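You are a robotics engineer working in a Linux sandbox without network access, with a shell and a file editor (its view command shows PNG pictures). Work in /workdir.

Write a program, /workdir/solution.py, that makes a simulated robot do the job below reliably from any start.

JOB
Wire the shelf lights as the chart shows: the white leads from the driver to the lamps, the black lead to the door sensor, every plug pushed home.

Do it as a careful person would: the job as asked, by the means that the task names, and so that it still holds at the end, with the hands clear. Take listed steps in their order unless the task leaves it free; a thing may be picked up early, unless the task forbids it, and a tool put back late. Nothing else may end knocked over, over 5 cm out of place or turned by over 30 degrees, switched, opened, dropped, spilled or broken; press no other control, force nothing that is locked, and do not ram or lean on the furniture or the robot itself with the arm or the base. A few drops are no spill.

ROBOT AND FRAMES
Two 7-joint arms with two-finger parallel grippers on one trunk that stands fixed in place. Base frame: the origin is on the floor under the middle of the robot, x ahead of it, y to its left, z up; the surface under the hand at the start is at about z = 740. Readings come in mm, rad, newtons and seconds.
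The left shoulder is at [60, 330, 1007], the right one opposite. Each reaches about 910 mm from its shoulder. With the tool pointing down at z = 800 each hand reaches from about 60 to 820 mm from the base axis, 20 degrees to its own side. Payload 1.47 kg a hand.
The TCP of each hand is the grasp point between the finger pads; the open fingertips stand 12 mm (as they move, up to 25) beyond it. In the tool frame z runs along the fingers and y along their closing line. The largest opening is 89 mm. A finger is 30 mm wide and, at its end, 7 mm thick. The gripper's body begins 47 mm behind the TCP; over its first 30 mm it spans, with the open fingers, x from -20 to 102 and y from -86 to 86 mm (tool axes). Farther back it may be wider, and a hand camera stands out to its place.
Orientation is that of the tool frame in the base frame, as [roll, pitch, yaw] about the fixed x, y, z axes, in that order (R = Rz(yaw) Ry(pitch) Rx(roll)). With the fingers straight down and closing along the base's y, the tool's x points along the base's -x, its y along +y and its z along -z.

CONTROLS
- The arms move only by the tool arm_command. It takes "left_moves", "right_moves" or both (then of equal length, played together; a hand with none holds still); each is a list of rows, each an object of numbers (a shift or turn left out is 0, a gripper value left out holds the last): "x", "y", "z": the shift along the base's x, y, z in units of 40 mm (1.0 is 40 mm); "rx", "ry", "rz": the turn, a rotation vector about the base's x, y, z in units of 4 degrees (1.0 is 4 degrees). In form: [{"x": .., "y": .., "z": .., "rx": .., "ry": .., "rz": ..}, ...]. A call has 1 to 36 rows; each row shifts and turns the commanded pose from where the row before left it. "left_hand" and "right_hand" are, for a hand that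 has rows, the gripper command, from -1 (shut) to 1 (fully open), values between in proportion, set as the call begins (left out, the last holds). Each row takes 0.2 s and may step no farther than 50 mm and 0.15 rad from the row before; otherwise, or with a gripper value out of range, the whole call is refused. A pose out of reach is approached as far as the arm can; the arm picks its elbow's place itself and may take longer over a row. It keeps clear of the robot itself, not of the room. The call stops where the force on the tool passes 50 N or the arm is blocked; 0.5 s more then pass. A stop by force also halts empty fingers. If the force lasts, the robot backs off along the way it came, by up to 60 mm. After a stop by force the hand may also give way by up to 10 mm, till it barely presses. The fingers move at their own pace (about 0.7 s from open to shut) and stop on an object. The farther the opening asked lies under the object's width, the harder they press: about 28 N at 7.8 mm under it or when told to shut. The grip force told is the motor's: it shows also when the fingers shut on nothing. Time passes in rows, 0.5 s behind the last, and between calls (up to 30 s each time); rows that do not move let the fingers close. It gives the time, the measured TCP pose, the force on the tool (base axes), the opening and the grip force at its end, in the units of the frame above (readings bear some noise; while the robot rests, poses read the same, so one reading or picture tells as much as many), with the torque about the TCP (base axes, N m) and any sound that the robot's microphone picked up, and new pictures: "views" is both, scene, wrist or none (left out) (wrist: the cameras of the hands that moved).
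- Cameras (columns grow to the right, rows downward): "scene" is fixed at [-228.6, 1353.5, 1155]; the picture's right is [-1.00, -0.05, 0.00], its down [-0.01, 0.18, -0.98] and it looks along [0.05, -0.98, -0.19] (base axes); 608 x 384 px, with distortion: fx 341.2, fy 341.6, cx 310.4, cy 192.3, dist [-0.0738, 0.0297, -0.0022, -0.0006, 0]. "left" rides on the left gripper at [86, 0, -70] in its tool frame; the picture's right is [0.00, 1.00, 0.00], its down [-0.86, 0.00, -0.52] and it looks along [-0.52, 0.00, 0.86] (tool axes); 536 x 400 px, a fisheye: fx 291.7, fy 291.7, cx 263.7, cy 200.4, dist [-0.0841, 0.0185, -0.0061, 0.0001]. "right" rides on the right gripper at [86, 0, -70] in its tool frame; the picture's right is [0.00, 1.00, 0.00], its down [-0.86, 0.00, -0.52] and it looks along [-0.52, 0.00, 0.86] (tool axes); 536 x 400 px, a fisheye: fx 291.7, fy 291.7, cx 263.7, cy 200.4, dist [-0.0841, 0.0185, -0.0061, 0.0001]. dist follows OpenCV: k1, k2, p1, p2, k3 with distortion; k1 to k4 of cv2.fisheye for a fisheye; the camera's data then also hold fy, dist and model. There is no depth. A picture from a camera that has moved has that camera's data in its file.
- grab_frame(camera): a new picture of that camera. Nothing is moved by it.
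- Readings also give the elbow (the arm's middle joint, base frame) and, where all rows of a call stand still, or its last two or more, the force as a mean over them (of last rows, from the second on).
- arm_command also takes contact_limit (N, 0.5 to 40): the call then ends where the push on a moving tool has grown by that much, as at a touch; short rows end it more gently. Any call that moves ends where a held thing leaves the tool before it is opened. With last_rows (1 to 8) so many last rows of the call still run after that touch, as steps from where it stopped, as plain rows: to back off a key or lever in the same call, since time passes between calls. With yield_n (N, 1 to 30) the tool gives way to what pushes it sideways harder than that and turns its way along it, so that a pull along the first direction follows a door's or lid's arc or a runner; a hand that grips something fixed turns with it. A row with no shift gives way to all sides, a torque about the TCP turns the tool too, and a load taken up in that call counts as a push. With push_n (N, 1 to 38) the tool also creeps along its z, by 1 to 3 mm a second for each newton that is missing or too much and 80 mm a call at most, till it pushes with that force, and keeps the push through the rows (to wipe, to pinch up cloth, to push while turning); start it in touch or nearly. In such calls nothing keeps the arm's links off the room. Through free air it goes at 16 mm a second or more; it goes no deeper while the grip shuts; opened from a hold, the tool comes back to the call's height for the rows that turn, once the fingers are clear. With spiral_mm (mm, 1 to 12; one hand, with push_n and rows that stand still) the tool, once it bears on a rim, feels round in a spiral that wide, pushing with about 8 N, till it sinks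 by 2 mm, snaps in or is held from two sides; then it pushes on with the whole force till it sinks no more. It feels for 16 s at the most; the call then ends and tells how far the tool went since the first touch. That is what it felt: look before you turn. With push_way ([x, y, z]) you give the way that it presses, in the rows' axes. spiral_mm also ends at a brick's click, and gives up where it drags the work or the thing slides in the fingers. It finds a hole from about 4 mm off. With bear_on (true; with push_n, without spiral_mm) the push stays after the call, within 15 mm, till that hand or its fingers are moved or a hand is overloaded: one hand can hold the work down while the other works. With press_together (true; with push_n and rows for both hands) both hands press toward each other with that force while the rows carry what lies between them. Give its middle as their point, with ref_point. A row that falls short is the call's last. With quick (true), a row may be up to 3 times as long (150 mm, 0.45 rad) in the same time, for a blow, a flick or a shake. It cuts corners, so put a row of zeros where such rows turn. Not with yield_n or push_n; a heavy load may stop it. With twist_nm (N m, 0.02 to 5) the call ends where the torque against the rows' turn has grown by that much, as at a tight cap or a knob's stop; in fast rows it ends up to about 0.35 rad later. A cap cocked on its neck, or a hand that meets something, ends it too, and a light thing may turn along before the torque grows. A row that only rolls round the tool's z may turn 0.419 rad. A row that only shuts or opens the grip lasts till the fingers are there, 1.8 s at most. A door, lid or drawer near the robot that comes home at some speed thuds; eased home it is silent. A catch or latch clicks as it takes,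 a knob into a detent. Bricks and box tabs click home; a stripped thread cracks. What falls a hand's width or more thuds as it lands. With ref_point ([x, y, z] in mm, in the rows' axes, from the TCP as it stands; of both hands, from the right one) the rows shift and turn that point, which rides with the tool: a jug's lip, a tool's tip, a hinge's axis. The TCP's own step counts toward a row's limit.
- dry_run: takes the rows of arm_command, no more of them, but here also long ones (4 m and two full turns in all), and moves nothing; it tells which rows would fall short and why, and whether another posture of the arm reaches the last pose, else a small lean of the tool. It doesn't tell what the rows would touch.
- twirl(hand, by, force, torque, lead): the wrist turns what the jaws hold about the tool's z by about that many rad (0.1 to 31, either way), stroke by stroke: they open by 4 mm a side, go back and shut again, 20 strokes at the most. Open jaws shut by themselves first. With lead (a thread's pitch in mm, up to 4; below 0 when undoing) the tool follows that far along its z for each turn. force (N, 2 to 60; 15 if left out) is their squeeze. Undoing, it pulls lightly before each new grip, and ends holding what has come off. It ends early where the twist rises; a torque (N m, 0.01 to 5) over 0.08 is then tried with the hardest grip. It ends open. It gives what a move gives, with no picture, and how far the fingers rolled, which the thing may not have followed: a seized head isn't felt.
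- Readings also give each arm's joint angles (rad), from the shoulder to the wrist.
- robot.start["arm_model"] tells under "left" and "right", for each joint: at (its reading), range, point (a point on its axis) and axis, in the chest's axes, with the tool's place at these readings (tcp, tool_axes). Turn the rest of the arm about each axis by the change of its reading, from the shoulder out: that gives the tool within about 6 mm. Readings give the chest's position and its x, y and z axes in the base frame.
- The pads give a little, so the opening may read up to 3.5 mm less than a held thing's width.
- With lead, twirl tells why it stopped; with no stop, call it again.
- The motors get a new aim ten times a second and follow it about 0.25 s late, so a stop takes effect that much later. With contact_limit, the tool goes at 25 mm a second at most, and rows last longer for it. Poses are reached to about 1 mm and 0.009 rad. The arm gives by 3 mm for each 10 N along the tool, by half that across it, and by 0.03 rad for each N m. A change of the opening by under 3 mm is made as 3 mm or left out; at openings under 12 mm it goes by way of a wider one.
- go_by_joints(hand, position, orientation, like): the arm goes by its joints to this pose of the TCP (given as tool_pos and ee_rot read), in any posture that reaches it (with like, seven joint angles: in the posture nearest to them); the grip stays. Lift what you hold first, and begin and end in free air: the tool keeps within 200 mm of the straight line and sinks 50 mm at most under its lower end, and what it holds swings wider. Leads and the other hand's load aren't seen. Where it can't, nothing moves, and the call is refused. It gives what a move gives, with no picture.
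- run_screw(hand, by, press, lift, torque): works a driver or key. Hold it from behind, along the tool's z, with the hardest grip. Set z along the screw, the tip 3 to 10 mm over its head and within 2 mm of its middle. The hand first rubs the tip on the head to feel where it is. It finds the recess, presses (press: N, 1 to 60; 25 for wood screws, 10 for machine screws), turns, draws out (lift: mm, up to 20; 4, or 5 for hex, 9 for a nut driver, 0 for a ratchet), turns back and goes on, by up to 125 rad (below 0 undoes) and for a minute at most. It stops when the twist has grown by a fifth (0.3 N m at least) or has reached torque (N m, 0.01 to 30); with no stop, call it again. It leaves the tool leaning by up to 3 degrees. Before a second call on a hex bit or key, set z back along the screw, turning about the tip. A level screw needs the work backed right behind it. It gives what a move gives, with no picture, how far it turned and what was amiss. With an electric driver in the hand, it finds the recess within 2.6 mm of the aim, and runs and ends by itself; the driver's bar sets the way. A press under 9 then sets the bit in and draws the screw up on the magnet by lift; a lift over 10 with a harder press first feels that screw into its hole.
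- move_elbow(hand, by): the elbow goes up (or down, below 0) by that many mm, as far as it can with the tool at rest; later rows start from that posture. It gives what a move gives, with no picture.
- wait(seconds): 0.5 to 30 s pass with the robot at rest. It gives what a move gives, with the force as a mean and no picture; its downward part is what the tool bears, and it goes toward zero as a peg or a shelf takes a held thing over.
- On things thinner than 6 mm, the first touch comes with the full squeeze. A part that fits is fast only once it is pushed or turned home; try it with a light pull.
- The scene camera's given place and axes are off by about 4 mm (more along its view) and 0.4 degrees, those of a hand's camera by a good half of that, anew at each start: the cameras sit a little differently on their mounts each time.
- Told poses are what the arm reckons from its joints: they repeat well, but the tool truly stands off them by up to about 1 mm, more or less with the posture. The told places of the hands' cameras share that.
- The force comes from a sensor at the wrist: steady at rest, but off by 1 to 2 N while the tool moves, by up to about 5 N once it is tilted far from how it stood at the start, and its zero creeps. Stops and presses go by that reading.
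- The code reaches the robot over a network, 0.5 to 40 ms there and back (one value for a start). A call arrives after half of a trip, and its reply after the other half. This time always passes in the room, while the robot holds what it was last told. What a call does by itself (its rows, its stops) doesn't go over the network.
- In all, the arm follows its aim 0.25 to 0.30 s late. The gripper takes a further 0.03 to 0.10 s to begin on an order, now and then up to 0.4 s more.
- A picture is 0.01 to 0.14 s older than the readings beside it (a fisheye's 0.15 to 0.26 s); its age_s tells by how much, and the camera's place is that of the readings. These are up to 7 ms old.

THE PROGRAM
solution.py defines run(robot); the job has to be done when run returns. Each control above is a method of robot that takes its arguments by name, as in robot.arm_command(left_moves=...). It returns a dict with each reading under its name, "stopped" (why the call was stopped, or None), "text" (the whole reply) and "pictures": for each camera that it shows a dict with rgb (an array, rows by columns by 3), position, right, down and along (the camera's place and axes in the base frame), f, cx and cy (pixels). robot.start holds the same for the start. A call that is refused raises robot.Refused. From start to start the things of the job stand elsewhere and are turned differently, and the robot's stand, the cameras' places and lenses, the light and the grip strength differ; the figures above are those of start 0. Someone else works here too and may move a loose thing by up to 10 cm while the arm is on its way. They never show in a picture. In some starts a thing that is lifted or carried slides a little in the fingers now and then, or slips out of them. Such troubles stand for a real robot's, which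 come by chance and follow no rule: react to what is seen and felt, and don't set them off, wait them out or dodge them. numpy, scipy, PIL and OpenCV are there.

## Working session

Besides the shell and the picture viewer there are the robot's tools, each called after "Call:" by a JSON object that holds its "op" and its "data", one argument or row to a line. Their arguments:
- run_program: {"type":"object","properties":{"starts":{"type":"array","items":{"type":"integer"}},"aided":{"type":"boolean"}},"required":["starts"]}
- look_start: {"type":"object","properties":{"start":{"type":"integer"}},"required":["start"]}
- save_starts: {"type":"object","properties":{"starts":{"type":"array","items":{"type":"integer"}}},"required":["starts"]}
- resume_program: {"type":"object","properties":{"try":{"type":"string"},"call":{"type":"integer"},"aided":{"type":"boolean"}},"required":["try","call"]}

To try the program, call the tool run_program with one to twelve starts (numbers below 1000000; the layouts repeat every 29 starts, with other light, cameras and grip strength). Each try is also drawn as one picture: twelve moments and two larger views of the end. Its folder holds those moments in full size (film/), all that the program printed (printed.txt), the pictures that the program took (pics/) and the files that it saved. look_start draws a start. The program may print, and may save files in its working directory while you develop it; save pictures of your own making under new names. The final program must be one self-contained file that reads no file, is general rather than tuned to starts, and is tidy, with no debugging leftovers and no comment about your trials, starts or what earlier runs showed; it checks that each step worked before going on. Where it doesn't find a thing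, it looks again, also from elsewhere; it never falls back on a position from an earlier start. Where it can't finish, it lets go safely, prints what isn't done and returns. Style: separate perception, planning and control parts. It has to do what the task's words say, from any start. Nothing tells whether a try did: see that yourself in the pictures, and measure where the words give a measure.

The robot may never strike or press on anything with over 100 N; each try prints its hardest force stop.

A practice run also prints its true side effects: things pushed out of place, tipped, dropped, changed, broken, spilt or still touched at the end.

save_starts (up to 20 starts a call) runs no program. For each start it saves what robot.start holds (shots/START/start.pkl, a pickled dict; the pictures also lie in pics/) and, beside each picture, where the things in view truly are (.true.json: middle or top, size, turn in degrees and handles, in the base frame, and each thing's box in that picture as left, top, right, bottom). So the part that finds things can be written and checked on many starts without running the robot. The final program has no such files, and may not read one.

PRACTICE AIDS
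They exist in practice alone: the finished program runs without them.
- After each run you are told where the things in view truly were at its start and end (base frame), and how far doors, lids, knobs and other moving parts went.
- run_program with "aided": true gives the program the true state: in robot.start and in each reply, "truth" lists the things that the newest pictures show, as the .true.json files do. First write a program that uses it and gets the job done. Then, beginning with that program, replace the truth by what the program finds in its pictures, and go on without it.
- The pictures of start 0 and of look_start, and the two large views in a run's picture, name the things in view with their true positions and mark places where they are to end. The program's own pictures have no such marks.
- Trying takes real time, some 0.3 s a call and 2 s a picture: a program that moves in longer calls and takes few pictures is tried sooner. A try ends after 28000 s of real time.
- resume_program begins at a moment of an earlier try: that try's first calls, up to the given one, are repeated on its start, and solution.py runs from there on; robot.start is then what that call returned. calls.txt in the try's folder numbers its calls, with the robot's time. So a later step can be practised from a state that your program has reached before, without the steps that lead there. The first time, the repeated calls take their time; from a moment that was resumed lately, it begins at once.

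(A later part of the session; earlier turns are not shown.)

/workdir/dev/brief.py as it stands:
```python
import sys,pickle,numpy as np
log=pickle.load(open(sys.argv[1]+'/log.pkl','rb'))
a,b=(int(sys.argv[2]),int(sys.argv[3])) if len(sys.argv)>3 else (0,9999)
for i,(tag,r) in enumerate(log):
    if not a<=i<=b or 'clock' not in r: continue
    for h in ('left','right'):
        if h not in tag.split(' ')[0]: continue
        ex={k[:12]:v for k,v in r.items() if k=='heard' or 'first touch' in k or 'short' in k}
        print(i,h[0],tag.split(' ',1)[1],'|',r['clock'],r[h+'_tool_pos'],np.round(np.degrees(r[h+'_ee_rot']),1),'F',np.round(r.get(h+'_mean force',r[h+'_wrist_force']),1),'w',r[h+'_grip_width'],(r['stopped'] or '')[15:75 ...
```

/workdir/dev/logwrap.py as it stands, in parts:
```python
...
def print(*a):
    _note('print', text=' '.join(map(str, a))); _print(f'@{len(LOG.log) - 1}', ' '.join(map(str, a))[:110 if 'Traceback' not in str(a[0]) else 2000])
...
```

Call:
{"op": "run_program", "data": {
  "starts": [30,33,36,37,39,40,42,48,50,51,52,56]
}}

```text
start 30: the program ran to its end; ended at 324 s after 129 calls; force stops 0; side effects: none; picture: runs/013_start30/film.png
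truly, at the start (base frame, mm): white lead middle [315.0, -99.0, 743.0]; white lead plug middle [426.0, -22.0, 746.0], turned -82.0 degrees; white lead plug middle [443.0, -141.0, 746.0], turned -82.0 degrees; white lead middle [270.0, 178.0, 742.0]; white lead plug middle [381.0, 255.0, 746.0], turned -82.0 degrees; white lead plug middle [397.0, 137.0, 746.0], turned -81.0 degrees; white lead middle [345.0, 143.0, 743.0]; white lead plug middle [477.0, 172.0, 746.0], turned -104.0 degrees; white lead plug middle [447.0, 55.0, 746.0], turned -104.0 degrees; black lead middle [359.0, -296.0, 743.0]; black lead plug middle [470.0, -217.0, 746.0], turned -80.0 degrees; black lead plug middle [490.0, -335.0, 746.0], turned -80.0 degrees
truly, at the end (base frame, mm): white lead middle [434.0, -55.0, 761.0]; white lead plug middle [535.0, 76.0, 783.0], turned -92.0 degrees; white lead plug middle [536.0, -190.0, 783.0], turned -90.0 degrees; white lead middle [425.0, 81.0, 761.0]; white lead plug middle [536.0, 190.0, 783.0], turned -90.0 degrees; white lead plug middle [536.0, -25.0, 784.0], turned -89.0 degrees; white lead middle [438.0, 168.0, 760.0]; white lead plug middle [536.0, 310.0, 783.0], turned -90.0 degrees; white lead plug middle [536.0, 26.0, 783.0], turned -92.0 degrees; black lead middle [428.0, -191.0, 760.0]; black lead plug middle [538.0, -75.0, 783.0], turned -90.0 degrees; black lead plug middle [538.0, -310.0, 783.0], turned -90.0 degrees
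@129 All leads are wired as the chart shows, and every plug is home.

start 33: the program ran to its end; ended at 316 s after 129 calls; force stops 0; side effects: none; picture: runs/013_start33/film.png
truly, at the start (base frame, mm): white lead middle [329.0, -137.0, 743.0]; white lead plug middle [446.0, -70.0, 746.0], turned -86.0 degrees; white lead plug middle [453.0, -189.0, 746.0], turned -86.0 degrees; white lead middle [319.0, 274.0, 743.0]; white lead plug middle [428.0, 353.0, 746.0], turned -81.0 degrees; white lead plug middle [448.0, 235.0, 746.0], turned -81.0 degrees; white lead middle [281.0, 52.0, 743.0]; white lead plug middle [415.0, 54.0, 746.0], turned -116.0 degrees; white lead plug middle [363.0, -54.0, 746.0], turned -116.0 degrees; black lead middle [278.0, -317.0, 743.0]; black lead plug middle [390.0, -237.0, 746.0], turned -80.0 degrees; black lead plug middle [409.0, -356.0, 746.0], turned -80.0 degrees; wiring chart middle [714.0, 41.0, 873.0], turned -89.0 degrees
truly, at the end (base frame, mm): white lead middle [383.0, -106.0, 761.0]; white lead plug middle [486.0, 25.0, 783.0], turned -90.0 degrees; white lead plug middle [486.0, -240.0, 783.0], turned -90.0 degrees; white lead middle [386.0, 117.0, 766.0]; white lead plug middle [485.0, 260.0, 784.0], turned -90.0 degrees; white lead plug middle [486.0, -24.0, 783.0], turned -91.0 degrees; white lead middle [375.0, 34.0, 760.0]; white lead plug middle [485.0, 140.0, 783.0], turned -91.0 degrees; white lead plug middle [486.0, -75.0, 783.0], turned -90.0 degrees; black lead middle [378.0, -241.0, 761.0]; black lead plug middle [488.0, -125.0, 783.0], turned -90.0 degrees; black lead plug middle [488.0, -360.0, 783.0], turned -90.0 degrees; wiring chart middle [714.0, 41.0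, 873.0], turned -89.0 degrees
@129 All leads are wired as the chart shows, and every plug is home.

start 36: the program ran to its end; ended at 300 s after 119 calls; force stops 0; side effects: none; picture: runs/013_start36/film.png
truly, at the start (base frame, mm): white lead middle [344.0, -11.0, 743.0]; white lead plug middle [478.0, 1.0, 746.0], turned -111.0 degrees; white lead plug middle [435.0, -111.0, 746.0], turned -111.0 degrees; white lead middle [278.0, 278.0, 742.0]; white lead plug middle [409.0, 306.0, 746.0], turned -104.0 degrees; white lead plug middle [380.0, 191.0, 746.0], turned -104.0 degrees; white lead middle [281.0, 74.0, 743.0]; white lead plug middle [415.0, 94.0, 746.0], turned -108.0 degrees; white lead plug middle [376.0, -19.0, 746.0], turned -108.0 degrees; black lead middle [337.0, -178.0, 743.0]; black lead plug middle [471.0, -206.0, 746.0], turned -128.0 degrees; black lead plug middle [398.0, -301.0, 746.0], turned -128.0 degrees; wiring chart middle [764.0, -22.0, 873.0], turned -91.0 degrees
truly, at the end (base frame, mm): white lead middle [434.0, -7.0, 760.0]; white lead plug middle [536.0, 125.0, 783.0], turned -90.0 degrees; white lead plug middle [536.0, -140.0, 783.0], turned -89.0 degrees; white lead middle [438.0, 218.0, 762.0]; white lead plug middle [535.0, 360.0, 784.0], turned -90.0 degrees; white lead plug middle [536.0, 75.0, 783.0], turned -90.0 degrees; white lead middle [425.0, 133.0, 761.0]; white lead plug middle [536.0, 240.0, 783.0], turned -90.0 degrees; white lead plug middle [536.0, 25.0, 783.0], turned -91.0 degrees; black lead middle [428.0, -141.0, 760.0]; black lead plug middle [538.0, -25.0, 783.0], turned -90.0 degrees; black lead plug middle [538.0, -260.0, 783.0], turned -90.0 degrees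; wiring chart middle [764.0, -22.0, 873.0], turned -91.0 degrees
@119 All leads are wired as the chart shows, and every plug is home.

start 37: the program ran to its end; ended at 329 s after 132 calls; force stops 0; side effects: none; picture: runs/013_start37/film.png
truly, at the start (base frame, mm): white lead middle [281.0, -103.0, 743.0]; white lead plug middle [401.0, -41.0, 746.0], turned -88.0 degrees; white lead plug middle [403.0, -160.0, 746.0], turned -89.0 degrees; white lead middle [368.0, 170.0, 743.0]; white lead plug middle [495.0, 216.0, 746.0], turned -97.0 degrees; white lead plug middle [481.0, 96.0, 746.0], turned -97.0 degrees; white lead middle [335.0, -54.0, 743.0]; white lead plug middle [433.0, 37.0, 746.0], turned -74.0 degrees; white lead plug middle [468.0, -77.0, 746.0], turned -74.0 degrees; black lead middle [327.0, -297.0, 743.0]; black lead plug middle [450.0, -239.0, 746.0], turned -91.0 degrees; black lead plug middle [449.0, -359.0, 746.0], turned -91.0 degrees; wiring chart middle [785.0, -63.0, 873.0], turned -92.0 degrees
truly, at the end (base frame, mm): white lead middle [432.0, -158.0, 763.0]; white lead plug middle [536.0, -25.0, 783.0], turned -90.0 degrees; white lead plug middle [536.0, -290.0, 783.0], turned -90.0 degrees; white lead middle [436.0, 66.0, 765.0]; white lead plug middle [536.0, 210.0, 783.0], turned -90.0 degrees; white lead plug middle [536.0, -75.0, 783.0], turned -90.0 degrees; white lead middle [425.0, -21.0, 759.0]; white lead plug middle [536.0, 90.0, 783.0], turned -90.0 degrees; white lead plug middle [536.0, -125.0, 783.0], turned -90.0 degrees; black lead middle [428.0, -290.0, 760.0]; black lead plug middle [538.0, -175.0, 783.0], turned -90.0 degrees; black lead plug middle [538.0, -410.0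, 783.0], turned -90.0 degrees; wiring chart middle [785.0, -63.0, 873.0], turned -92.0 degrees
@100 Trying again: the left hand fell short
@132 All leads are wired as the chart shows, and every plug is home.

start 39: the program ran to its end; ended at 329 s after 132 calls; force stops 0; side effects: none; picture: runs/013_start39/film.png
truly, at the start (base frame, mm): white lead middle [404.0, -72.0, 743.0]; white lead plug middle [539.0, -75.0, 746.0], turned -118.0 degrees; white lead plug middle [483.0, -181.0, 746.0], turned -118.0 degrees; white lead middle [406.0, 283.0, 743.0]; white lead plug middle [491.0, 388.0, 746.0], turned -65.0 degrees; white lead plug middle [541.0, 279.0, 746.0], turned -65.0 degrees; white lead middle [361.0, -8.0, 743.0]; white lead plug middle [489.0, 35.0, 746.0], turned -98.0 degrees; white lead plug middle [472.0, -84.0, 746.0], turned -99.0 degrees; black lead middle [312.0, -216.0, 741.0]; black lead plug middle [415.0, -126.0, 747.0], turned -77.0 degrees; black lead plug middle [445.0, -244.0, 746.0], turned -76.0 degrees
truly, at the end (base frame, mm): white lead middle [483.0, -58.0, 761.0]; white lead plug middle [586.0, 75.0, 783.0], turned -90.0 degrees; white lead plug middle [586.0, -190.0, 783.0], turned -90.0 degrees; white lead middle [486.0, 166.0, 765.0]; white lead plug middle [586.0, 310.0, 783.0], turned -90.0 degrees; white lead plug middle [586.0, 25.0, 783.0], turned -89.0 degrees; white lead middle [475.0, 83.0, 760.0]; white lead plug middle [586.0, 190.0, 783.0], turned -90.0 degrees; white lead plug middle [585.0, -25.0, 784.0], turned -90.0 degrees; black lead middle [478.0, -191.0, 760.0]; black lead plug middle [588.0, -75.0, 783.0], turned -90.0 degrees; black lead plug middle [588.0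, -310.0, 783.0], turned -90.0 degrees
@86 Trying again: the left hand fell short
@132 All leads are wired as the chart shows, and every plug is home.

start 40: the program ran to its end; ended at 354 s after 143 calls; force stops 0; side effects: none; picture: runs/013_start40/film.png
truly, at the start (base frame, mm): white lead middle [275.0, -215.0, 743.0]; white lead plug middle [346.0, -100.0, 746.0], turned -58.0 degrees; white lead plug middle [409.0, -203.0, 746.0], turned -58.0 degrees; white lead middle [316.0, 253.0, 743.0]; white lead plug middle [451.0, 262.0, 746.0], turned -113.0 degrees; white lead plug middle [405.0, 151.0, 746.0], turned -113.0 degrees; white lead middle [296.0, -89.0, 743.0]; white lead plug middle [408.0, -14.0, 746.0], turned -83.0 degrees; white lead plug middle [423.0, -133.0, 746.0], turned -82.0 degrees; black lead middle [248.0, -300.0, 744.0]; black lead plug middle [384.0, -306.0, 747.0], turned -119.0 degrees; black lead plug middle [327.0, -411.0, 746.0], turned -118.0 degrees
truly, at the end (base frame, mm): white lead middle [375.0, 34.0, 761.0]; white lead plug middle [486.0, 140.0, 783.0], turned -90.0 degrees; white lead plug middle [486.0, -75.0, 784.0], turned -90.0 degrees; white lead middle [388.0, 118.0, 762.0]; white lead plug middle [486.0, 260.0, 783.0], turned -90.0 degrees; white lead plug middle [486.0, -25.0, 783.0], turned -91.0 degrees; white lead middle [383.0, -108.0, 761.0]; white lead plug middle [486.0, 25.0, 784.0], turned -90.0 degrees; white lead plug middle [486.0, -240.0, 783.0], turned -90.0 degrees; black lead middle [378.0, -243.0, 760.0]; black lead plug middle [488.0, -125.0, 783.0], turned -90.0 degrees; black lead plug middle [488.0, -360.0, 783.0], turned -90.0 degrees; wiring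 chart middle [761.0, 57.0, 873.0], turned -85.0 degrees
@97 Trying again: something is in the fingers' way
@143 All leads are wired as the chart shows, and every plug is home.

start 42: the program ran to its end; ended at 347 s after 135 calls; force stops 0; side effects: none; picture: runs/013_start42/film.png
truly, at the start (base frame, mm): white lead middle [268.0, -78.0, 743.0]; white lead plug middle [358.0, 23.0, 746.0], turned -68.0 degrees; white lead plug middle [403.0, -89.0, 746.0], turned -68.0 degrees; white lead middle [300.0, 327.0, 743.0]; white lead plug middle [434.0, 309.0, 746.0], turned -124.0 degrees; white lead plug middle [367.0, 209.0, 746.0], turned -124.0 degrees; white lead middle [323.0, 34.0, 743.0]; white lead plug middle [436.0, 108.0, 746.0], turned -83.0 degrees; white lead plug middle [450.0, -11.0, 746.0], turned -83.0 degrees; black lead middle [313.0, -266.0, 743.0]; black lead plug middle [429.0, -193.0, 746.0], turned -84.0 degrees; black lead plug middle [442.0, -312.0, 746.0], turned -84.0 degrees
truly, at the end (base frame, mm): white lead middle [383.0, -108.0, 761.0]; white lead plug middle [486.0, 25.0, 783.0], turned -91.0 degrees; white lead plug middle [486.0, -240.0, 783.0], turned -90.0 degrees; white lead middle [386.0, 118.0, 765.0]; white lead plug middle [486.0, 260.0, 784.0], turned -90.0 degrees; white lead plug middle [486.0, -24.0, 783.0], turned -91.0 degrees; white lead middle [375.0, 31.0, 760.0]; white lead plug middle [486.0, 140.0, 783.0], turned -90.0 degrees; white lead plug middle [486.0, -75.0, 783.0], turned -90.0 degrees; black lead middle [378.0, -240.0, 759.0]; black lead plug middle [488.0, -125.0, 783.0], turned -90.0 degrees; black lead plug middle [488.0, -360.0, 782.0], turned -90.0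 degrees; wiring chart middle [732.0, -69.0, 873.0], turned -84.0 degrees
@44 Trying again: the right hand fell short
@131 Trying again: the right hand fell short
@135 All leads are wired as the chart shows, and every plug is home.

start 48: the program ran to its end; ended at 331 s after 129 calls; force stops 0; side effects: none; picture: runs/013_start48/film.png
truly, at the start (base frame, mm): white lead middle [317.0, 9.0, 743.0]; white lead plug middle [451.0, 18.0, 746.0], turned -113.0 degrees; white lead plug middle [405.0, -93.0, 746.0], turned -113.0 degrees; white lead middle [361.0, 252.0, 743.0]; white lead plug middle [436.0, 364.0, 746.0], turned -60.0 degrees; white lead plug middle [495.0, 259.0, 746.0], turned -60.0 degrees; white lead middle [341.0, 161.0, 744.0]; white lead plug middle [463.0, 216.0, 747.0], turned -91.0 degrees; white lead plug middle [462.0, 96.0, 746.0], turned -94.0 degrees; black lead middle [338.0, -217.0, 743.0]; black lead plug middle [472.0, -195.0, 746.0], turned -107.0 degrees; black lead plug middle [438.0, -310.0, 746.0], turned -107.0 degrees
truly, at the end (base frame, mm): white lead middle [433.0, -5.0, 762.0]; white lead plug middle [536.0, 125.0, 783.0], turned -90.0 degrees; white lead plug middle [536.0, -140.0, 784.0], turned -90.0 degrees; white lead middle [436.0, 217.0, 765.0]; white lead plug middle [536.0, 360.0, 783.0], turned -90.0 degrees; white lead plug middle [536.0, 75.0, 783.0], turned -91.0 degrees; white lead middle [425.0, 132.0, 760.0]; white lead plug middle [536.0, 240.0, 784.0], turned -89.0 degrees; white lead plug middle [535.0, 25.0, 784.0], turned -91.0 degrees; black lead middle [428.0, -141.0, 760.0]; black lead plug middle [538.0, -25.0, 783.0], turned -90.0 degrees; black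 lead plug middle [538.0, -260.0, 783.0], turned -90.0 degrees; wiring chart middle [797.0, 131.0, 873.0], turned -94.0 degrees
@129 All leads are wired as the chart shows, and every plug is home.

start 50: the program ran to its end; ended at 308 s after 119 calls; force stops 0; side effects: none; picture: runs/013_start50/film.png
truly, at the start (base frame, mm): white lead middle [345.0, -60.0, 743.0]; white lead plug middle [478.0, -40.0, 746.0], turned -108.0 degrees; white lead plug middle [441.0, -154.0, 746.0], turned -108.0 degrees; white lead middle [302.0, 285.0, 743.0]; white lead plug middle [437.0, 312.0, 746.0], turned -106.0 degrees; white lead plug middle [392.0, 178.0, 746.0], turned -113.0 degrees; white lead middle [348.0, 181.0, 743.0]; white lead plug middle [480.0, 177.0, 746.0], turned -115.0 degrees; white lead plug middle [441.0, 106.0, 746.0], turned -96.0 degrees; black lead middle [330.0, -314.0, 743.0]; black lead plug middle [462.0, -277.0, 746.0], turned -100.0 degrees; black lead plug middle [441.0, -395.0, 746.0], turned -100.0 degrees; wiring chart middle [806.0, -129.0, 873.0], turned -95.0 degrees
truly, at the end (base frame, mm): white lead middle [433.0, -57.0, 760.0]; white lead plug middle [536.0, 75.0, 783.0], turned -91.0 degrees; white lead plug middle [536.0, -190.0, 783.0], turned -90.0 degrees; white lead middle [438.0, 167.0, 762.0]; white lead plug middle [535.0, 311.0, 784.0], turned -91.0 degrees; white lead plug middle [536.0, 25.0, 783.0], turned -89.0 degrees; white lead middle [425.0, 83.0, 761.0]; white lead plug middle [536.0, 190.0, 784.0], turned -91.0 degrees; white lead plug middle [536.0, -25.0, 783.0], turned -90.0 degrees; black lead middle [428.0, -191.0, 761.0]; black lead plug middle [538.0, -75.0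, 783.0], turned -90.0 degrees; black lead plug middle [538.0, -310.0, 783.0], turned -90.0 degrees
@119 All leads are wired as the chart shows, and every plug is home.

start 51: the program ran to its end; ended at 526 s after 181 calls; force stops 0; side effects: none; picture: runs/013_start51/film.png
truly, at the start (base frame, mm): white lead middle [347.0, -162.0, 743.0]; white lead plug middle [431.0, -57.0, 746.0], turned -65.0 degrees; white lead plug middle [482.0, -166.0, 746.0], turned -65.0 degrees; white lead middle [309.0, 199.0, 743.0]; white lead plug middle [423.0, 290.0, 746.0], turned -76.0 degrees; white lead plug middle [426.0, 171.0, 747.0], turned -66.0 degrees; white lead middle [330.0, 75.0, 744.0]; white lead plug middle [462.0, 106.0, 746.0], turned -98.0 degrees; white lead plug middle [433.0, -9.0, 746.0], turned -105.0 degrees; black lead middle [332.0, -340.0, 743.0]; black lead plug middle [439.0, -255.0, 746.0], turned -78.0 degrees; black lead plug middle [465.0, -372.0, 746.0], turned -78.0 degrees
truly, at the end (base frame, mm): white lead middle [433.0, -107.0, 761.0]; white lead plug middle [536.0, 25.0, 784.0], turned -90.0 degrees; white lead plug middle [536.0, -240.0, 783.0], turned -90.0 degrees; white lead middle [438.0, 117.0, 762.0]; white lead plug middle [536.0, 260.0, 783.0], turned -89.0 degrees; white lead plug middle [535.0, -24.0, 784.0], turned -91.0 degrees; white lead middle [425.0, 34.0, 762.0]; white lead plug middle [535.0, 141.0, 784.0], turned -91.0 degrees; white lead plug middle [535.0, -75.0, 784.0], turned -90.0 degrees; black lead middle [428.0, -242.0, 760.0]; black lead plug middle [538.0, -125.0, 783.0], turned -90.0 degrees; black lead plug middle [538.0, -360.0, 783.0], turned -90.0 degrees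; wiring chart middle [788.0, 22.0, 873.0], turned -83.0 degrees
@143 Trying again: the fingers closed to 0.0 mm
@153 Trying again: something is in the fingers' way
@177 Trying again: the right hand fell short
@181 All leads are wired as the chart shows, and every plug is home.

start 52: the program ran to its end; ended at 335 s after 129 calls; force stops 0; side effects: none; picture: runs/013_start52/film.png
truly, at the start (base frame, mm): white lead middle [243.0, -78.0, 742.0]; white lead plug middle [343.0, 11.0, 746.0], turned -74.0 degrees; white lead plug middle [375.0, -104.0, 746.0], turned -74.0 degrees; white lead middle [307.0, 312.0, 743.0]; white lead plug middle [441.0, 312.0, 746.0], turned -116.0 degrees; white lead plug middle [389.0, 205.0, 746.0], turned -116.0 degrees; white lead middle [321.0, -7.0, 744.0]; white lead plug middle [426.0, 80.0, 746.0], turned -78.0 degrees; white lead plug middle [452.0, -38.0, 746.0], turned -78.0 degrees; black lead middle [308.0, -196.0, 743.0]; black lead plug middle [440.0, -158.0, 746.0], turned -100.0 degrees; black lead plug middle [419.0, -276.0, 746.0], turned -100.0 degrees; wiring chart middle [746.0, 3.0, 873.0], turned -86.0 degrees
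truly, at the end (base frame, mm): white lead middle [375.0, 83.0, 762.0]; white lead plug middle [485.0, 190.0, 783.0], turned -90.0 degrees; white lead plug middle [486.0, -25.0, 784.0], turned -89.0 degrees; white lead middle [387.0, 168.0, 762.0]; white lead plug middle [485.0, 310.0, 784.0], turned -89.0 degrees; white lead plug middle [485.0, 26.0, 784.0], turned -92.0 degrees; white lead middle [383.0, -57.0, 761.0]; white lead plug middle [486.0, 75.0, 783.0], turned -90.0 degrees; white lead plug middle [486.0, -190.0, 783.0], turned -91.0 degrees; black lead middle [378.0, -190.0, 760.0]; black lead plug middle [488.0, -75.0, 783.0], turned -90.0 degrees; black lead plug middle [488.0, -310.0, 783.0], turned -90.0 degrees; wiring chart middle [746.0, 3.0, 873.0], turned -86.0 degrees
@129 All leads are wired as the chart shows, and every plug is home.

start 56: the program ran to its end; ended at 329 s after 132 calls; force stops 0; side effects: none; picture: runs/013_start56/film.png
truly, at the start (base frame, mm): white lead middle [261.0, -115.0, 743.0]; white lead plug middle [393.0, -85.0, 746.0], turned -103.0 degrees; white lead plug middle [365.0, -201.0, 746.0], turned -103.0 degrees; white lead middle [282.0, 219.0, 743.0]; white lead plug middle [405.0, 273.0, 746.0], turned -93.0 degrees; white lead plug middle [399.0, 153.0, 746.0], turned -93.0 degrees; white lead middle [328.0, 7.0, 743.0]; white lead plug middle [446.0, 72.0, 746.0], turned -88.0 degrees; white lead plug middle [451.0, -48.0, 746.0], turned -88.0 degrees; black lead middle [245.0, -246.0, 742.0]; black lead plug middle [382.0, -248.0, 746.0], turned -117.0 degrees; black lead plug middle [328.0, -355.0, 746.0], turned -117.0 degrees; wiring chart middle [741.0, 21.0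, 873.0], turned -98.0 degrees
truly, at the end (base frame, mm): white lead middle [383.0, -106.0, 762.0]; white lead plug middle [486.0, 25.0, 783.0], turned -91.0 degrees; white lead plug middle [486.0, -240.0, 784.0], turned -90.0 degrees; white lead middle [386.0, 117.0, 766.0]; white lead plug middle [486.0, 260.0, 783.0], turned -90.0 degrees; white lead plug middle [486.0, -25.0, 783.0], turned -90.0 degrees; white lead middle [375.0, 31.0, 759.0]; white lead plug middle [486.0, 140.0, 784.0], turned -89.0 degrees; white lead plug middle [486.0, -75.0, 783.0], turned -90.0 degrees; black lead middle [378.0, -242.0, 760.0]; black lead plug middle [488.0, -125.0, 783.0], turned -90.0 degrees; black lead plug middle [488.0, -360.0, 783.0], turned -90.0 degrees; wiring chart middle [741.0, 21.0, 873.0], turned -98.0 degrees
@58 Trying again: the right hand fell short
@132 All leads are wired as the chart shows, and every plug is home.
```

```bash
cd /workdir && python3 dev/steps.py runs/013_start{37,39,40,42,51,56}
```

```text
== runs/013_start37
@7 d0.7 r [106,-140]-1° >[46,-102] c0.2 n2/1.0 z766 w12.9 
@17 d0.6 r [150,-60]2° >C c0.6 n3/1.0 z766 w12.9 | t30.9 p28.5(1s,0°) S20.6(4s,3°) *snap 
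@31 d0.6 r [85,21]16° >3 c0.3 n4/1.0 z766 w12.9 | t30.9 p28.5(1s,0°) S20.6(4s,3°) *snap 
@45 d0.6 r [137,51]69° >1 c0.4 n3/1.0 z765 w12.9 | t31.3 p28.5(1s,0°) S20.7(4s,3°) *snap 
@59 d0.6 r [73,198]-6° >2 c0.6 n3/1.0 z767 w12.9 | t30.2 p27.4(1s,0°) S19.2(4s,4°) *snap 
@73 d0.6 l [120,137]20° >B c0.4 n2/1.0 z766 w12.9 | t29.7 p27.1(1s,0°) S19.0(3s,3°) *snap 
@87 d0.6 l [58,307]52° >A c0.2 n4/1.0 !Trying again: the left hand fell short z765 w12.9 | t29.8 p27.1(1s,1°) S24.0(17s,1°) p20.2(1s,1°) *snap 
@104 d0.6 r [62,-105]7° >SW c0.2 n3/1.0 z766 w12.9 | t30.3 p26.5(1s,1°) p19.5(1s,1°) *snap 
@118 d0.6 r [105,-259]-20° >SENSOR c0.4 n2/1.0 z766 w12.9 | t30.8 p26.5(1s,0°) p19.0(1s,1°) *snap 
@132 d0.4 !All leads are wired as the chart shows, and every plug is home. 
== runs/013_start39
@7 d0.7 l [114,37]-8° >B c0.6 n2/1.0 z765 w12.8 | t29.3 p26.9(1s,1°) S19.7(3s,3°) *snap 
@21 d0.6 l [64,-73]-28° >1 c0.5 n4/1.0 z765 w12.8 | t31.3 p28.2(1s,0°) p21.5(1s,1°) *snap 
@35 d0.6 r [126,-78]-58° >3 c0.4 n2/1.0 z766 w12.8 | t29.4 p27.1(1s,0°) S19.0(4s,4°) *snap 
@49 d0.6 r [123,-180]-23° >C c0.4 n2/1.0 z766 w12.8 | t28.5 p27.0(1s,0°) S18.8(4s,3°) *snap 
@63 d0.7 r [172,-146]7° ~4>[175,-105] c0.3 z766 w3.1 
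@72 d0.6 l [62,278]25° >2 c2.4 n3/1.0 !Trying again: the left hand fell short z766 w12.8 | t29.4 p28.0(1s,1°) S23.6(17s,5°) p22.6(1s,6°) p17.7(1s,6°) *snap 
@90 d0.6 l [115,360]72° >A c0.4 n3/0.9 z766 w12.8 | t29.4 p25.8(1s,0°) p19.6(1s,1°) *snap 
@104 d0.7 r [195,-106]7° >SW c0.6 n1/1.0 z766 w12.8 | t30.6 p26.9(1s,0°) p17.2(1s,0°) *snap 
@118 d0.6 r [153,-243]-35° >SENSOR c0.5 n2/1.0 z766 w12.8 | t30.5 p28.0(1s,0°) S17.8(3s,1°) *snap 
@132 d0.4 !All leads are wired as the chart shows, and every plug is home. 
== runs/013_start40
@7 d0.6 l [53,314]-23° >A c0.2 n1/1.0 z766 w12.8 | t27.4 p25.2(1s,0°) S17.5(4s,3°) *snap 
@21 d0.6 r [82,-83]8° >C c0.4 n2/1.0 z766 w12.8 | t27.9 p26.6(1s,1°) S19.1(3s,3°) *snap 
@35 d0.6 l [95,33]30° >1 c0.3 n0/1.0 z767 w12.8 | t28.4 p26.3(1s,0°) S18.3(4s,3°) *snap 
@49 d0.7 r [208,-83]29° ~5>[184,-45] c0.2 z765 w3.6 
@58 d0.6 l [99,202]-19° >2 c0.7 n0/1.0 z766 w12.8 | t26.7 p24.6(1s,0°) S17.3(3s,1°) *snap 
@72 d0.6 l [200,-54]25° >B c2.1 n1/0.9 z766 w12.8 | t27.9 p25.2(1s,0°) S17.7(3s,2°) *snap 
@86 d0.6 r [125,-92]-56° ~4>[48,-90] c0.3 z766 w3.1 
@95 d0.6 r [51,-70]-56° >3 c0.2 n1/1.0 !Trying again: something is in the fingers' way 
@101 d0.6 r [51,-71]-56° >3 c3.2 n2/1.0 z770 w12.8 | t27.7 p26.1(1s,1°) S18.3(3s,3°) *snap 
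@115 d0.6 r [180,-356]-28° >SENSOR c0.6 n1/1.0 z766 w12.8 | t31.7 p27.1(1s,0°) p19.4(1s,1°) *snap 
@129 d0.6 r [113,-245]-26° >SW c0.7 n1/1.0 z766 w12.8 | t30.1 p25.7(1s,-0°) p18.8(1s,0°) *snap 
@143 d0.3 !All leads are wired as the chart shows, and every plug is home. 
== runs/013_start42
@7 d0.6 r [78,-142]6° >[46,-103] c0.1 n1/1.0 z765 w12.9 
@17 d0.6 r [101,-40]22° >C c0.6 n2/1.0 z766 w12.9 | t29.1 p26.3(1s,1°) S18.3(3s,3°) *snap 
@31 d0.6 r [54,39]7° >3 c0.3 n3/1.1 !Trying again: the right hand fell short z766 w12.9 | t29.4 p28.0(1s,1°) S25.0(17s,1°) p20.1(1s,2°) *snap 
@48 d0.6 l [144,71]56° >1 c0.4 n2/1.0 z766 w12.9 | t30.7 p28.0(1s,0°) S20.2(8s,2°) *snap 
@62 d0.6 l [66,158]19° >B c0.2 n3/1.0 z766 w12.9 | t28.4 p27.0(1s,0°) S19.4(3s,2°) *snap 
@76 d0.6 l [137,265]-33° >2 c1.8 n2/1.0 z766 w12.9 | t27.6 p26.3(1s,0°) S19.3(8s,2°) *snap 
@90 d0.6 l [69,346]57° >A c0.2 n3/1.0 z766 w12.9 | t28.2 p26.8(1s,0°) S18.7(10s,3°) *snap 
@104 d0.6 r [63,-106]11° >SW c0.2 n2/1.0 z765 w12.9 | t31.8 p27.1(1s,0°) p19.1(1s,1°) *snap 
@118 d0.5 r [63,-261]-10° >SENSOR c0.3 n1/1.0 !Trying again: the right hand fell short z766 w12.9 | t30.7 p27.0(1s,0°) p23.1(1s,1°) p18.2(1s,2°) *snap 
@135 d0.3 !All leads are wired as the chart shows, and every plug is home. 
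== runs/013_start51
@9 d1.0 r [119,-203]12° >[141,-199] c0.1 n1/1.0 z766 w12.7 
@23 d0.9 r [123,42]-17° >[91,-68] c0.4 n4/1.0 z766 w12.7 
@37 d1.0 l [124,-7]23° >1 c0.5 n3/1.0 z766 w12.7 | t30.9 p28.4(1s,1°) S20.7(4s,3°) *snap 
@51 d1.0 r [128,-46]-40° >3 c0.4 n2/1.0 z766 w12.7 | t31.1 p28.9(1s,0°) S21.3(17s,2°) *snap 
@65 d0.8 r [68,-113]-17° >C c0.3 n2/1.0 z766 w12.7 | t30.0 p27.0(1s,1°) S19.5(3s,3°) *snap 
@79 d0.8 l [133,335]24° >A c0.4 n1/1.0 z767 w12.7 | t30.4 p26.6(1s,0°) p20.7(1s,1°) *snap 
@93 d0.8 l [122,201]47° >2 c0.7 n1/1.0 z766 w12.7 | t30.5 p28.4(1s,1°) S22.0(9s,2°) *snap 
@107 d0.9 l [73,156]36° >B c0.2 n2/1.0 z767 w12.7 | t30.9 p29.3(1s,1°) S25.3(8s,3°) p20.9(1s,4°) *snap 
@122 d0.7 r [159,-201]15° >SW c0.6 n3/1.0 z766 w12.7 | t33.6 p30.7(1s,0°) S19.9(3s,2°) *snap 
@140 d1.2 r [37,-329]-9° ~7>[73,-243] c0.3 !Trying again: the fingers closed to 0.0 mm z766 w0.0 
@151 d1.2 r [25,-336]-12° ~9>[72,-244] c0.3 !Trying again: something is in the fingers' way 
@157 d0.6 r [90,-312]-36° >SENSOR c0.3 n2/1.0 z766 w12.7 | t32.8 p28.0(1s,0°) p20.2(1s,1°) *snap 
@171 d0.5 r SW0° >SW c0.0 !Trying again: the right hand fell short z803 w12.7 p21.3(1s,1°) 
@181 d0.5 !All leads are wired as the chart shows, and every plug is home. 
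== runs/013_start56
@7 d0.6 r [124,-193]-27° >[46,-86] c0.4 n1/1.0 z766 w12.8 
@17 d0.6 l [100,323]-3° >A c0.3 n1/1.0 z767 w12.8 | t28.1 p26.1(1s,1°) S18.6(3s,3°) *snap 
@31 d0.6 l [112,-32]-13° >1 c0.5 n2/1.0 z766 w12.8 | t30.8 p27.8(1s,1°) S20.7(8s,2°) *snap 
@45 d0.6 r [54,2]2° >3 c0.2 n1/1.1 !Trying again: the right hand fell short z766 w12.8 | t27.9 p26.1(1s,0°) S23.7(17s,1°) p19.7(1s,1°) *snap 
@62 d0.6 l [106,203]-3° >2 c0.7 n2/1.0 z766 w12.8 | t28.4 p27.1(1s,0°) S19.9(3s,2°) *snap 
@76 d0.6 l [59,122]0° >B c0.3 n1/1.0 z766 w12.8 | t29.6 p27.5(1s,0°) S19.7(3s,3°) *snap 
@90 d0.6 r [138,-151]-31° >C c0.4 n1/1.0 z766 w12.8 | t29.9 p27.7(1s,0°) S19.6(4s,3°) *snap 
@104 d0.6 r [64,-86]2° >SW c0.2 n1/1.0 z766 w12.8 | t29.7 p25.9(1s,1°) p19.3(1s,1°) *snap 
@118 d0.6 r [175,-297]-54° >SENSOR c0.5 n1/1.0 z766 w12.8 | t33.7 p30.5(1s,0°) p20.8(1s,1°) *snap 
@132 d0.4 !All leads are wired as the chart shows, and every plug is home. 
```

```bash
cd /workdir && python3 dev/brief.py runs/013_start37 94 102; python3 dev/brief.py runs/013_start42 126 133;  python3 dev/brief.py runs/013_start39 79 88; python3 - <<'EOF'
import pickle
log=pickle.load(open('runs/013_start37/log.pkl','rb'))
print(log[100][1]['text']); print(log[99][1]['text']);print(log[97][1]['text'])
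EOF
```

```text
94 l move<plug_in<carry_out | 234.2 [507.4, 209.8, 802.6] [-179.9   -0.2    0.2] F [-0.   0.1 -0.4] w 12.9    PIC
95 l feel<plug_in<carry_out | 236.3 [521.7, 210.4, 801.9] [179.6   0.3   0.2] F [-0.8 -0.2 -2.6] w 12.9 8 (left hand): the force on the tool changed by as much as w   
96 l push<push_in<plug_in | 237.5 [524.4, 210.4, 801.6] [1.796e+02 6.000e-01 1.000e-01] F [-5.1  0.3 -1.2] w 12.9    
97 l push<push_in<plug_in | 254.2 [527.5, 211.9, 802.7] [ 1.761e+02  6.000e-01 -1.000e-01] F [-7.9 -0.7 -0.1] w 12.9  {'the left too': [3.1, 1.3, 0.8]}  
98 l push<push_in<plug_in | 255.4 [531.3, 211.6, 802.7] [176.4   1.1   0. ] F [-15.7   1.9   4.4] w 12.9  {'heard': 'snap'}  
99 l set_opening<let_go<work | 257.8 [531.2, 211.6, 802.6] [176.4   1.    0. ] F [-0.2  0.2 -0.2] w 21.8    
100 l move<let_go<work | 259.0 [540.1, 211.8, 871.1] [ 1.76e+02 -1.00e-01  0.00e+00] F [ 0.   0.1 -0.2] w 21.8    
101 l set_opening<let_go<give_up | 260.3 [540.0, 211.7, 871.0] [176.   0.   0.] F [ 0.1  0.1 -0.2] w 21.8    
102 l move<let_go<give_up | 261.3 [541.2, 211.9, 870.1] [176.   0.   0.] F [ 0.1  0.  -0.4] w 21.8    
126 r feel<plug_in<carry_out | 334.0 [469.8, -360.3, 802.5] [179.8   0.3   0.4] F [ 0.4 -0.6 -0.1] w 12.9 5 (right hand): the force on the tool changed by as much as    
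127 r push<push_in<plug_in | 335.1 [473.5, -360.3, 802.6] [179.8   0.4   0.3] F [-2.8 -0.6  1.8] w 12.9    
128 r push<push_in<plug_in | 336.3 [477.4, -360.3, 801.3] [179.7   1.4   0.2] F [-13.8  -0.3   6.5] w 12.9    
129 r push<push_in<plug_in | 337.4 [482.3, -360.1, 800.6] [1.797e+02 1.800e+00 1.000e-01] F [-20.1  -0.1   7.5] w 12.9  {'heard': 'snap'}  
130 r set_opening<let_go<work | 339.4 [483.3, -359.9, 800.6] [179.7   2.    0. ] F [ 0.9  0.  -0.2] w 21.6    
131 r move<let_go<work | 340.6 [494.5, -360.5, 872.6] [179.6   0.    0.4] F [ 0.8 -0.2 -0.4] w 21.6    
132 r set_opening<let_go<give_up | 341.9 [494.4, -360.4, 872.4] [1.796e+02 1.000e-01 4.000e-01] F [ 1.  -0.2 -0.3] w 21.6    
133 r move<let_go<give_up | 342.9 [494.3, -360.4, 869.9] [1.796e+02 1.000e-01 4.000e-01] F [ 1.   0.  -0.4] w 21.6    
79 l move<plug_in<carry_out | 197.7 [556.9, 25.4, 803.0] [-179.9   -0.4   -0.2] F [ 0.2  0.  -0.2] w 12.8    PIC
80 l feel<plug_in<carry_out | 199.5 [570.4, 25.2, 802.7] [-179.9    0.4    0.2] F [-0.3 -0.3 -0.2] w 12.8 6 (left hand): the force on the tool changed by as much as w   
81 l push<push_in<plug_in | 200.6 [571.8, 25.2, 803.0] [-179.8    0.8    0.2] F [-6.2  1.2  2.2] w 12.8    
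82 l push<push_in<plug_in | 217.4 [576.2, 25.9, 805.6] [177.4   5.1   1.1] F [-8.7  1.  -0.9] w 12.8  {'the left too': [4.5, 0.7, 2.6]}  
83 l push<push_in<plug_in | 218.6 [577.2, 25.6, 805.3] [177.7   6.2   1. ] F [-18.6   1.6   6.1] w 12.8    
84 l push<push_in<plug_in | 219.8 [582.1, 25.8, 803.4] [177.8   6.4   0.9] F [-20.8   2.3   5.2] w 12.8  {'heard': 'snap'}  
85 l set_opening<let_go<work | 222.2 [582.1, 25.8, 803.4] [177.8   6.3   0.8] F [-0.3  0.  -0.1] w 21.6    
86 l move<let_go<work | 223.5 [594.1, 28.9, 872.7] [177.4   4.9   1.3] F [ 0.3 -0.2 -0.2] w 21.6    
87 l set_opening<let_go<give_up | 224.9 [594.2, 28.9, 872.1] [177.5   5.    1.3] F [ 0.2 -0.1 -0.2] w 21.6    
88 l move<let_go<give_up | 225.9 [593.9, 28.7, 870.0] [177.5   5.    1.3] F [ 0.1 -0.1  0.1] w 21.6    
clock: 259.0
left_tool_pos: [540.1, 211.8, 871.1]
left_ee_rot: [3.072, -0.002, 0.0]
left_wrist_force: [0.0, 0.1, -0.2]
left_wrist_torque: [-0.01, 0.01, 0.0]
left_grip_width: 21.8
left_gripper_force: 0.1
left_joint angles: [-0.564, 0.271, 0.817, 2.103, -0.171, 0.841, 0.346]
left_elbow: [176.0, 357.9, 1280.0]
right_tool_pos: [299.9, -494.5, 1020.4]
right_ee_rot: [3.14, 0.002, -0.002]
right_wrist_force: [0.0, -0.1, -0.1]
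right_wrist_torque: [0.01, 0.02, 0.0]
right_grip_width: 88.7
right_gripper_force: 0.1
right_joint angles: [0.489, -0.981, -0.724, 2.412, -0.585, 1.573, 0.035]
right_elbow: [-118.8, -464.9, 1203.0]
left joints allow a turn about the tool's z of: [4.014, -2.793]
chest position: [-0.1, -0.1, 1006.9]
chest axes: [[1.0, 0.0, 0.0], [0.0, 1.0, 0.0], [0.0, 0.0, 1.0]]
clock: 257.8
left_tool_pos: [531.2, 211.6, 802.6]
left_ee_rot: [3.079, 0.017, 0.0]
left_wrist_force: [0.1, 0.3, -0.2]
left_mean force: [-0.17, 0.18, -0.17]
left_wrist_torque: [-0.04, 0.0, 0.01]
left_grip_width: 21.8
left_gripper_force: 0.1
left_joint angles: [-0.496, 0.41, 0.737, 2.161, -0.321, 0.702, 0.449]
left_elbow: [210.8, 372.0, 1259.9]
right_tool_pos: [299.9, -494.4, 1020.4]
right_ee_rot: [3.14, 0.002, -0.002]
right_wrist_force: [0.2, 0.0, -0.1]
right_mean force: [0.11, -0.04, -0.13]
right_wrist_torque: [0.0, 0.04, 0.0]
right_grip_width: 88.7
right_gripper_force: 0.1
right_joint angles: [0.489, -0.981, -0.724, 2.412, -0.585, 1.573, 0.035]
right_elbow: [-118.8, -464.9, 1203.0]
left joints allow a turn about the tool's z of: [4.014, -2.793]
chest position: [-0.1, -0.1, 1006.9]
chest axes: [[1.0, 0.0, 0.0], [0.0, 1.0, 0.0], [0.0, 0.0, 1.0]]
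clock: 254.2
left_tool_pos: [527.5, 211.9, 802.7]
left_ee_rot: [3.073, 0.01, -0.002]
left_wrist_force: [-11.0, 0.4, 1.3]
left_mean force: [-7.9, -0.74, -0.14]
left_wrist_torque: [-0.01, 0.17, 0.0]
left_grip_width: 12.9
left_gripper_force: 27.5
left_joint angles: [-0.511, 0.396, 0.749, 2.185, -0.316, 0.681, 0.443]
left_elbow: [207.0, 371.9, 1261.9]
right_tool_pos: [299.7, -494.4, 1020.4]
right_ee_rot: [3.14, 0.0, -0.002]
right_wrist_force: [0.2, 0.0, -0.2]
right_mean force: [0.2, -0.04, -0.31]
right_wrist_torque: [0.01, 0.03, 0.0]
right_grip_width: 88.7
right_gripper_force: 0.0
right_joint angles: [0.489, -0.981, -0.724, 2.412, -0.585, 1.573, 0.035]
right_elbow: [-118.8, -464.9, 1203.0]
left joints allow a turn about the tool's z of: [4.014, -2.793]
the left tool went since the first touch: [3.1, 1.3, 0.8]
chest position: [-0.4, -0.1, 1006.9]
chest axes: [[1.0, 0.0, 0.0003], [0.0, 1.0, 0.0], [-0.0003, 0.0, 1.0]]
```

```bash
cd /workdir && python3 - <<'EOF'
import pickle,glob,numpy as np
for p in sorted(glob.glob('runs/013_*'))[:6]:
    log=pickle.load(open(p+'/log.pkl','rb'))
    for i,(t,r) in enumerate(log):
        if 'move<let_go<work' in t and ' push<' in log[i-2][0]:
            h=t.split()[0]; j=i-2
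            while ' push<' in log[j][0]: j-=1
            sp='the %s tool went since the first touch'%h in log[i-2][1]
            if sp and np.random.rand()>.15: continue
            x0=log[j][1][h+'_tool_pos'][0]
            print(p[9:],i,'spiral' if sp else 'plain',[(round(log[k][1][h+'_tool_pos'][0]-x0,1),round(log[k][1].get(h+'_mean force',log[k][1][h+'_wrist_force'])[0]),round(log[k][1][h+'_wrist_force'][0])) for k in range(j+1,i+1)], 'dy',round(log[i][1][h+'_tool_pos'][1]-log[i-1][1][h+'_tool_pos'][1],1),'z',log[i][1][h+'_tool_pos'][2])
EOF
```

```text
start30 43 spiral [(1.5, -5, -7), (9.3, -8, -2), (9.2, 0, 0), (9.5, 0, 0)] dy 0.2 z 869.9
start30 127 plain [(4.7, -4, -3), (12.4, -11, -11), (12.4, 0, 0), (17.6, 0, 0)] dy 0.0 z 870.6
start33 43 plain [(3.2, -4, -6), (10.2, -12, -13), (10.2, -1, 0), (16.7, 0, 0)] dy 0.9 z 871.5
start33 85 spiral [(2.7, -5, -6), (10.1, -10, -2), (10.0, 0, 0), (10.8, 0, 0)] dy -0.2 z 870.2
start33 127 spiral [(1.9, -4, -3), (13.1, -9, 0), (13.1, 0, 0), (13.6, 0, 0)] dy 0.1 z 869.7
start36 47 plain [(3.4, -5, -7), (9.5, -12, -15), (9.5, 0, 0), (15.9, 0, 0)] dy 0.6 z 870.7
start36 61 plain [(3.7, -5, -7), (9.6, -13, -15), (9.6, 0, 0), (16.5, 0, 0)] dy -0.4 z 870.1
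start36 103 plain [(3.0, -4, -4), (12.9, -9, -12), (12.9, 0, 0), (18.3, 0, 0)] dy -1.0 z 872.6
start36 117 plain [(5.5, -3, -3), (12.5, -11, -12), (12.5, 0, 1), (18.3, 0, 0)] dy -0.5 z 871.3
start37 100 plain [(2.7, -5, -7), (5.8, -8, -11), (9.6, -16, -20), (9.5, 0, 0), (18.4, 0, 0)] dy 0.2 z 871.1
start37 116 plain [(3.8, -3, -3), (10.8, -11, -12), (10.8, 0, 0), (16.0, 0, 0)] dy -0.2 z 871.0
start37 130 plain [(4.3, -3, -3), (11.8, -10, -11), (11.7, 0, 0), (17.5, 0, 0)] dy -1.1 z 871.1
start39 19 spiral [(2.4, -6, -8), (9.6, -11, -2), (9.6, 0, 0), (10.1, 0, 0)] dy 0.3 z 869.9
start39 33 plain [(3.1, -6, -8), (9.8, -12, -13), (9.8, 0, 0), (16.1, 0, 0)] dy 1.1 z 871.1
start39 86 plain [(1.4, -6, -9), (5.8, -9, -4), (6.8, -19, -22), (11.7, -21, -23), (11.7, 0, 0), (23.7, 0, 0)] dy 3.1 z 872.7
start39 102 plain [(3.6, -5, -6), (9.8, -12, -13), (9.8, 0, 0), (15.7, 0, 0)] dy -0.4 z 871.2
start39 116 plain [(3.7, -4, -6), (13.4, -11, -11), (13.3, -1, 0), (18.5, 0, 0)] dy 0.0 z 871.1
start40 127 plain [(4.6, -4, -3), (12.3, -11, -11), (12.3, 0, 0), (17.0, 0, 0)] dy -0.8 z 870.1
start40 141 plain [(4.4, -3, -4), (11.3, -12, -13), (11.3, -1, 0), (17.1, -1, -1)] dy 0.1 z 870.2
```

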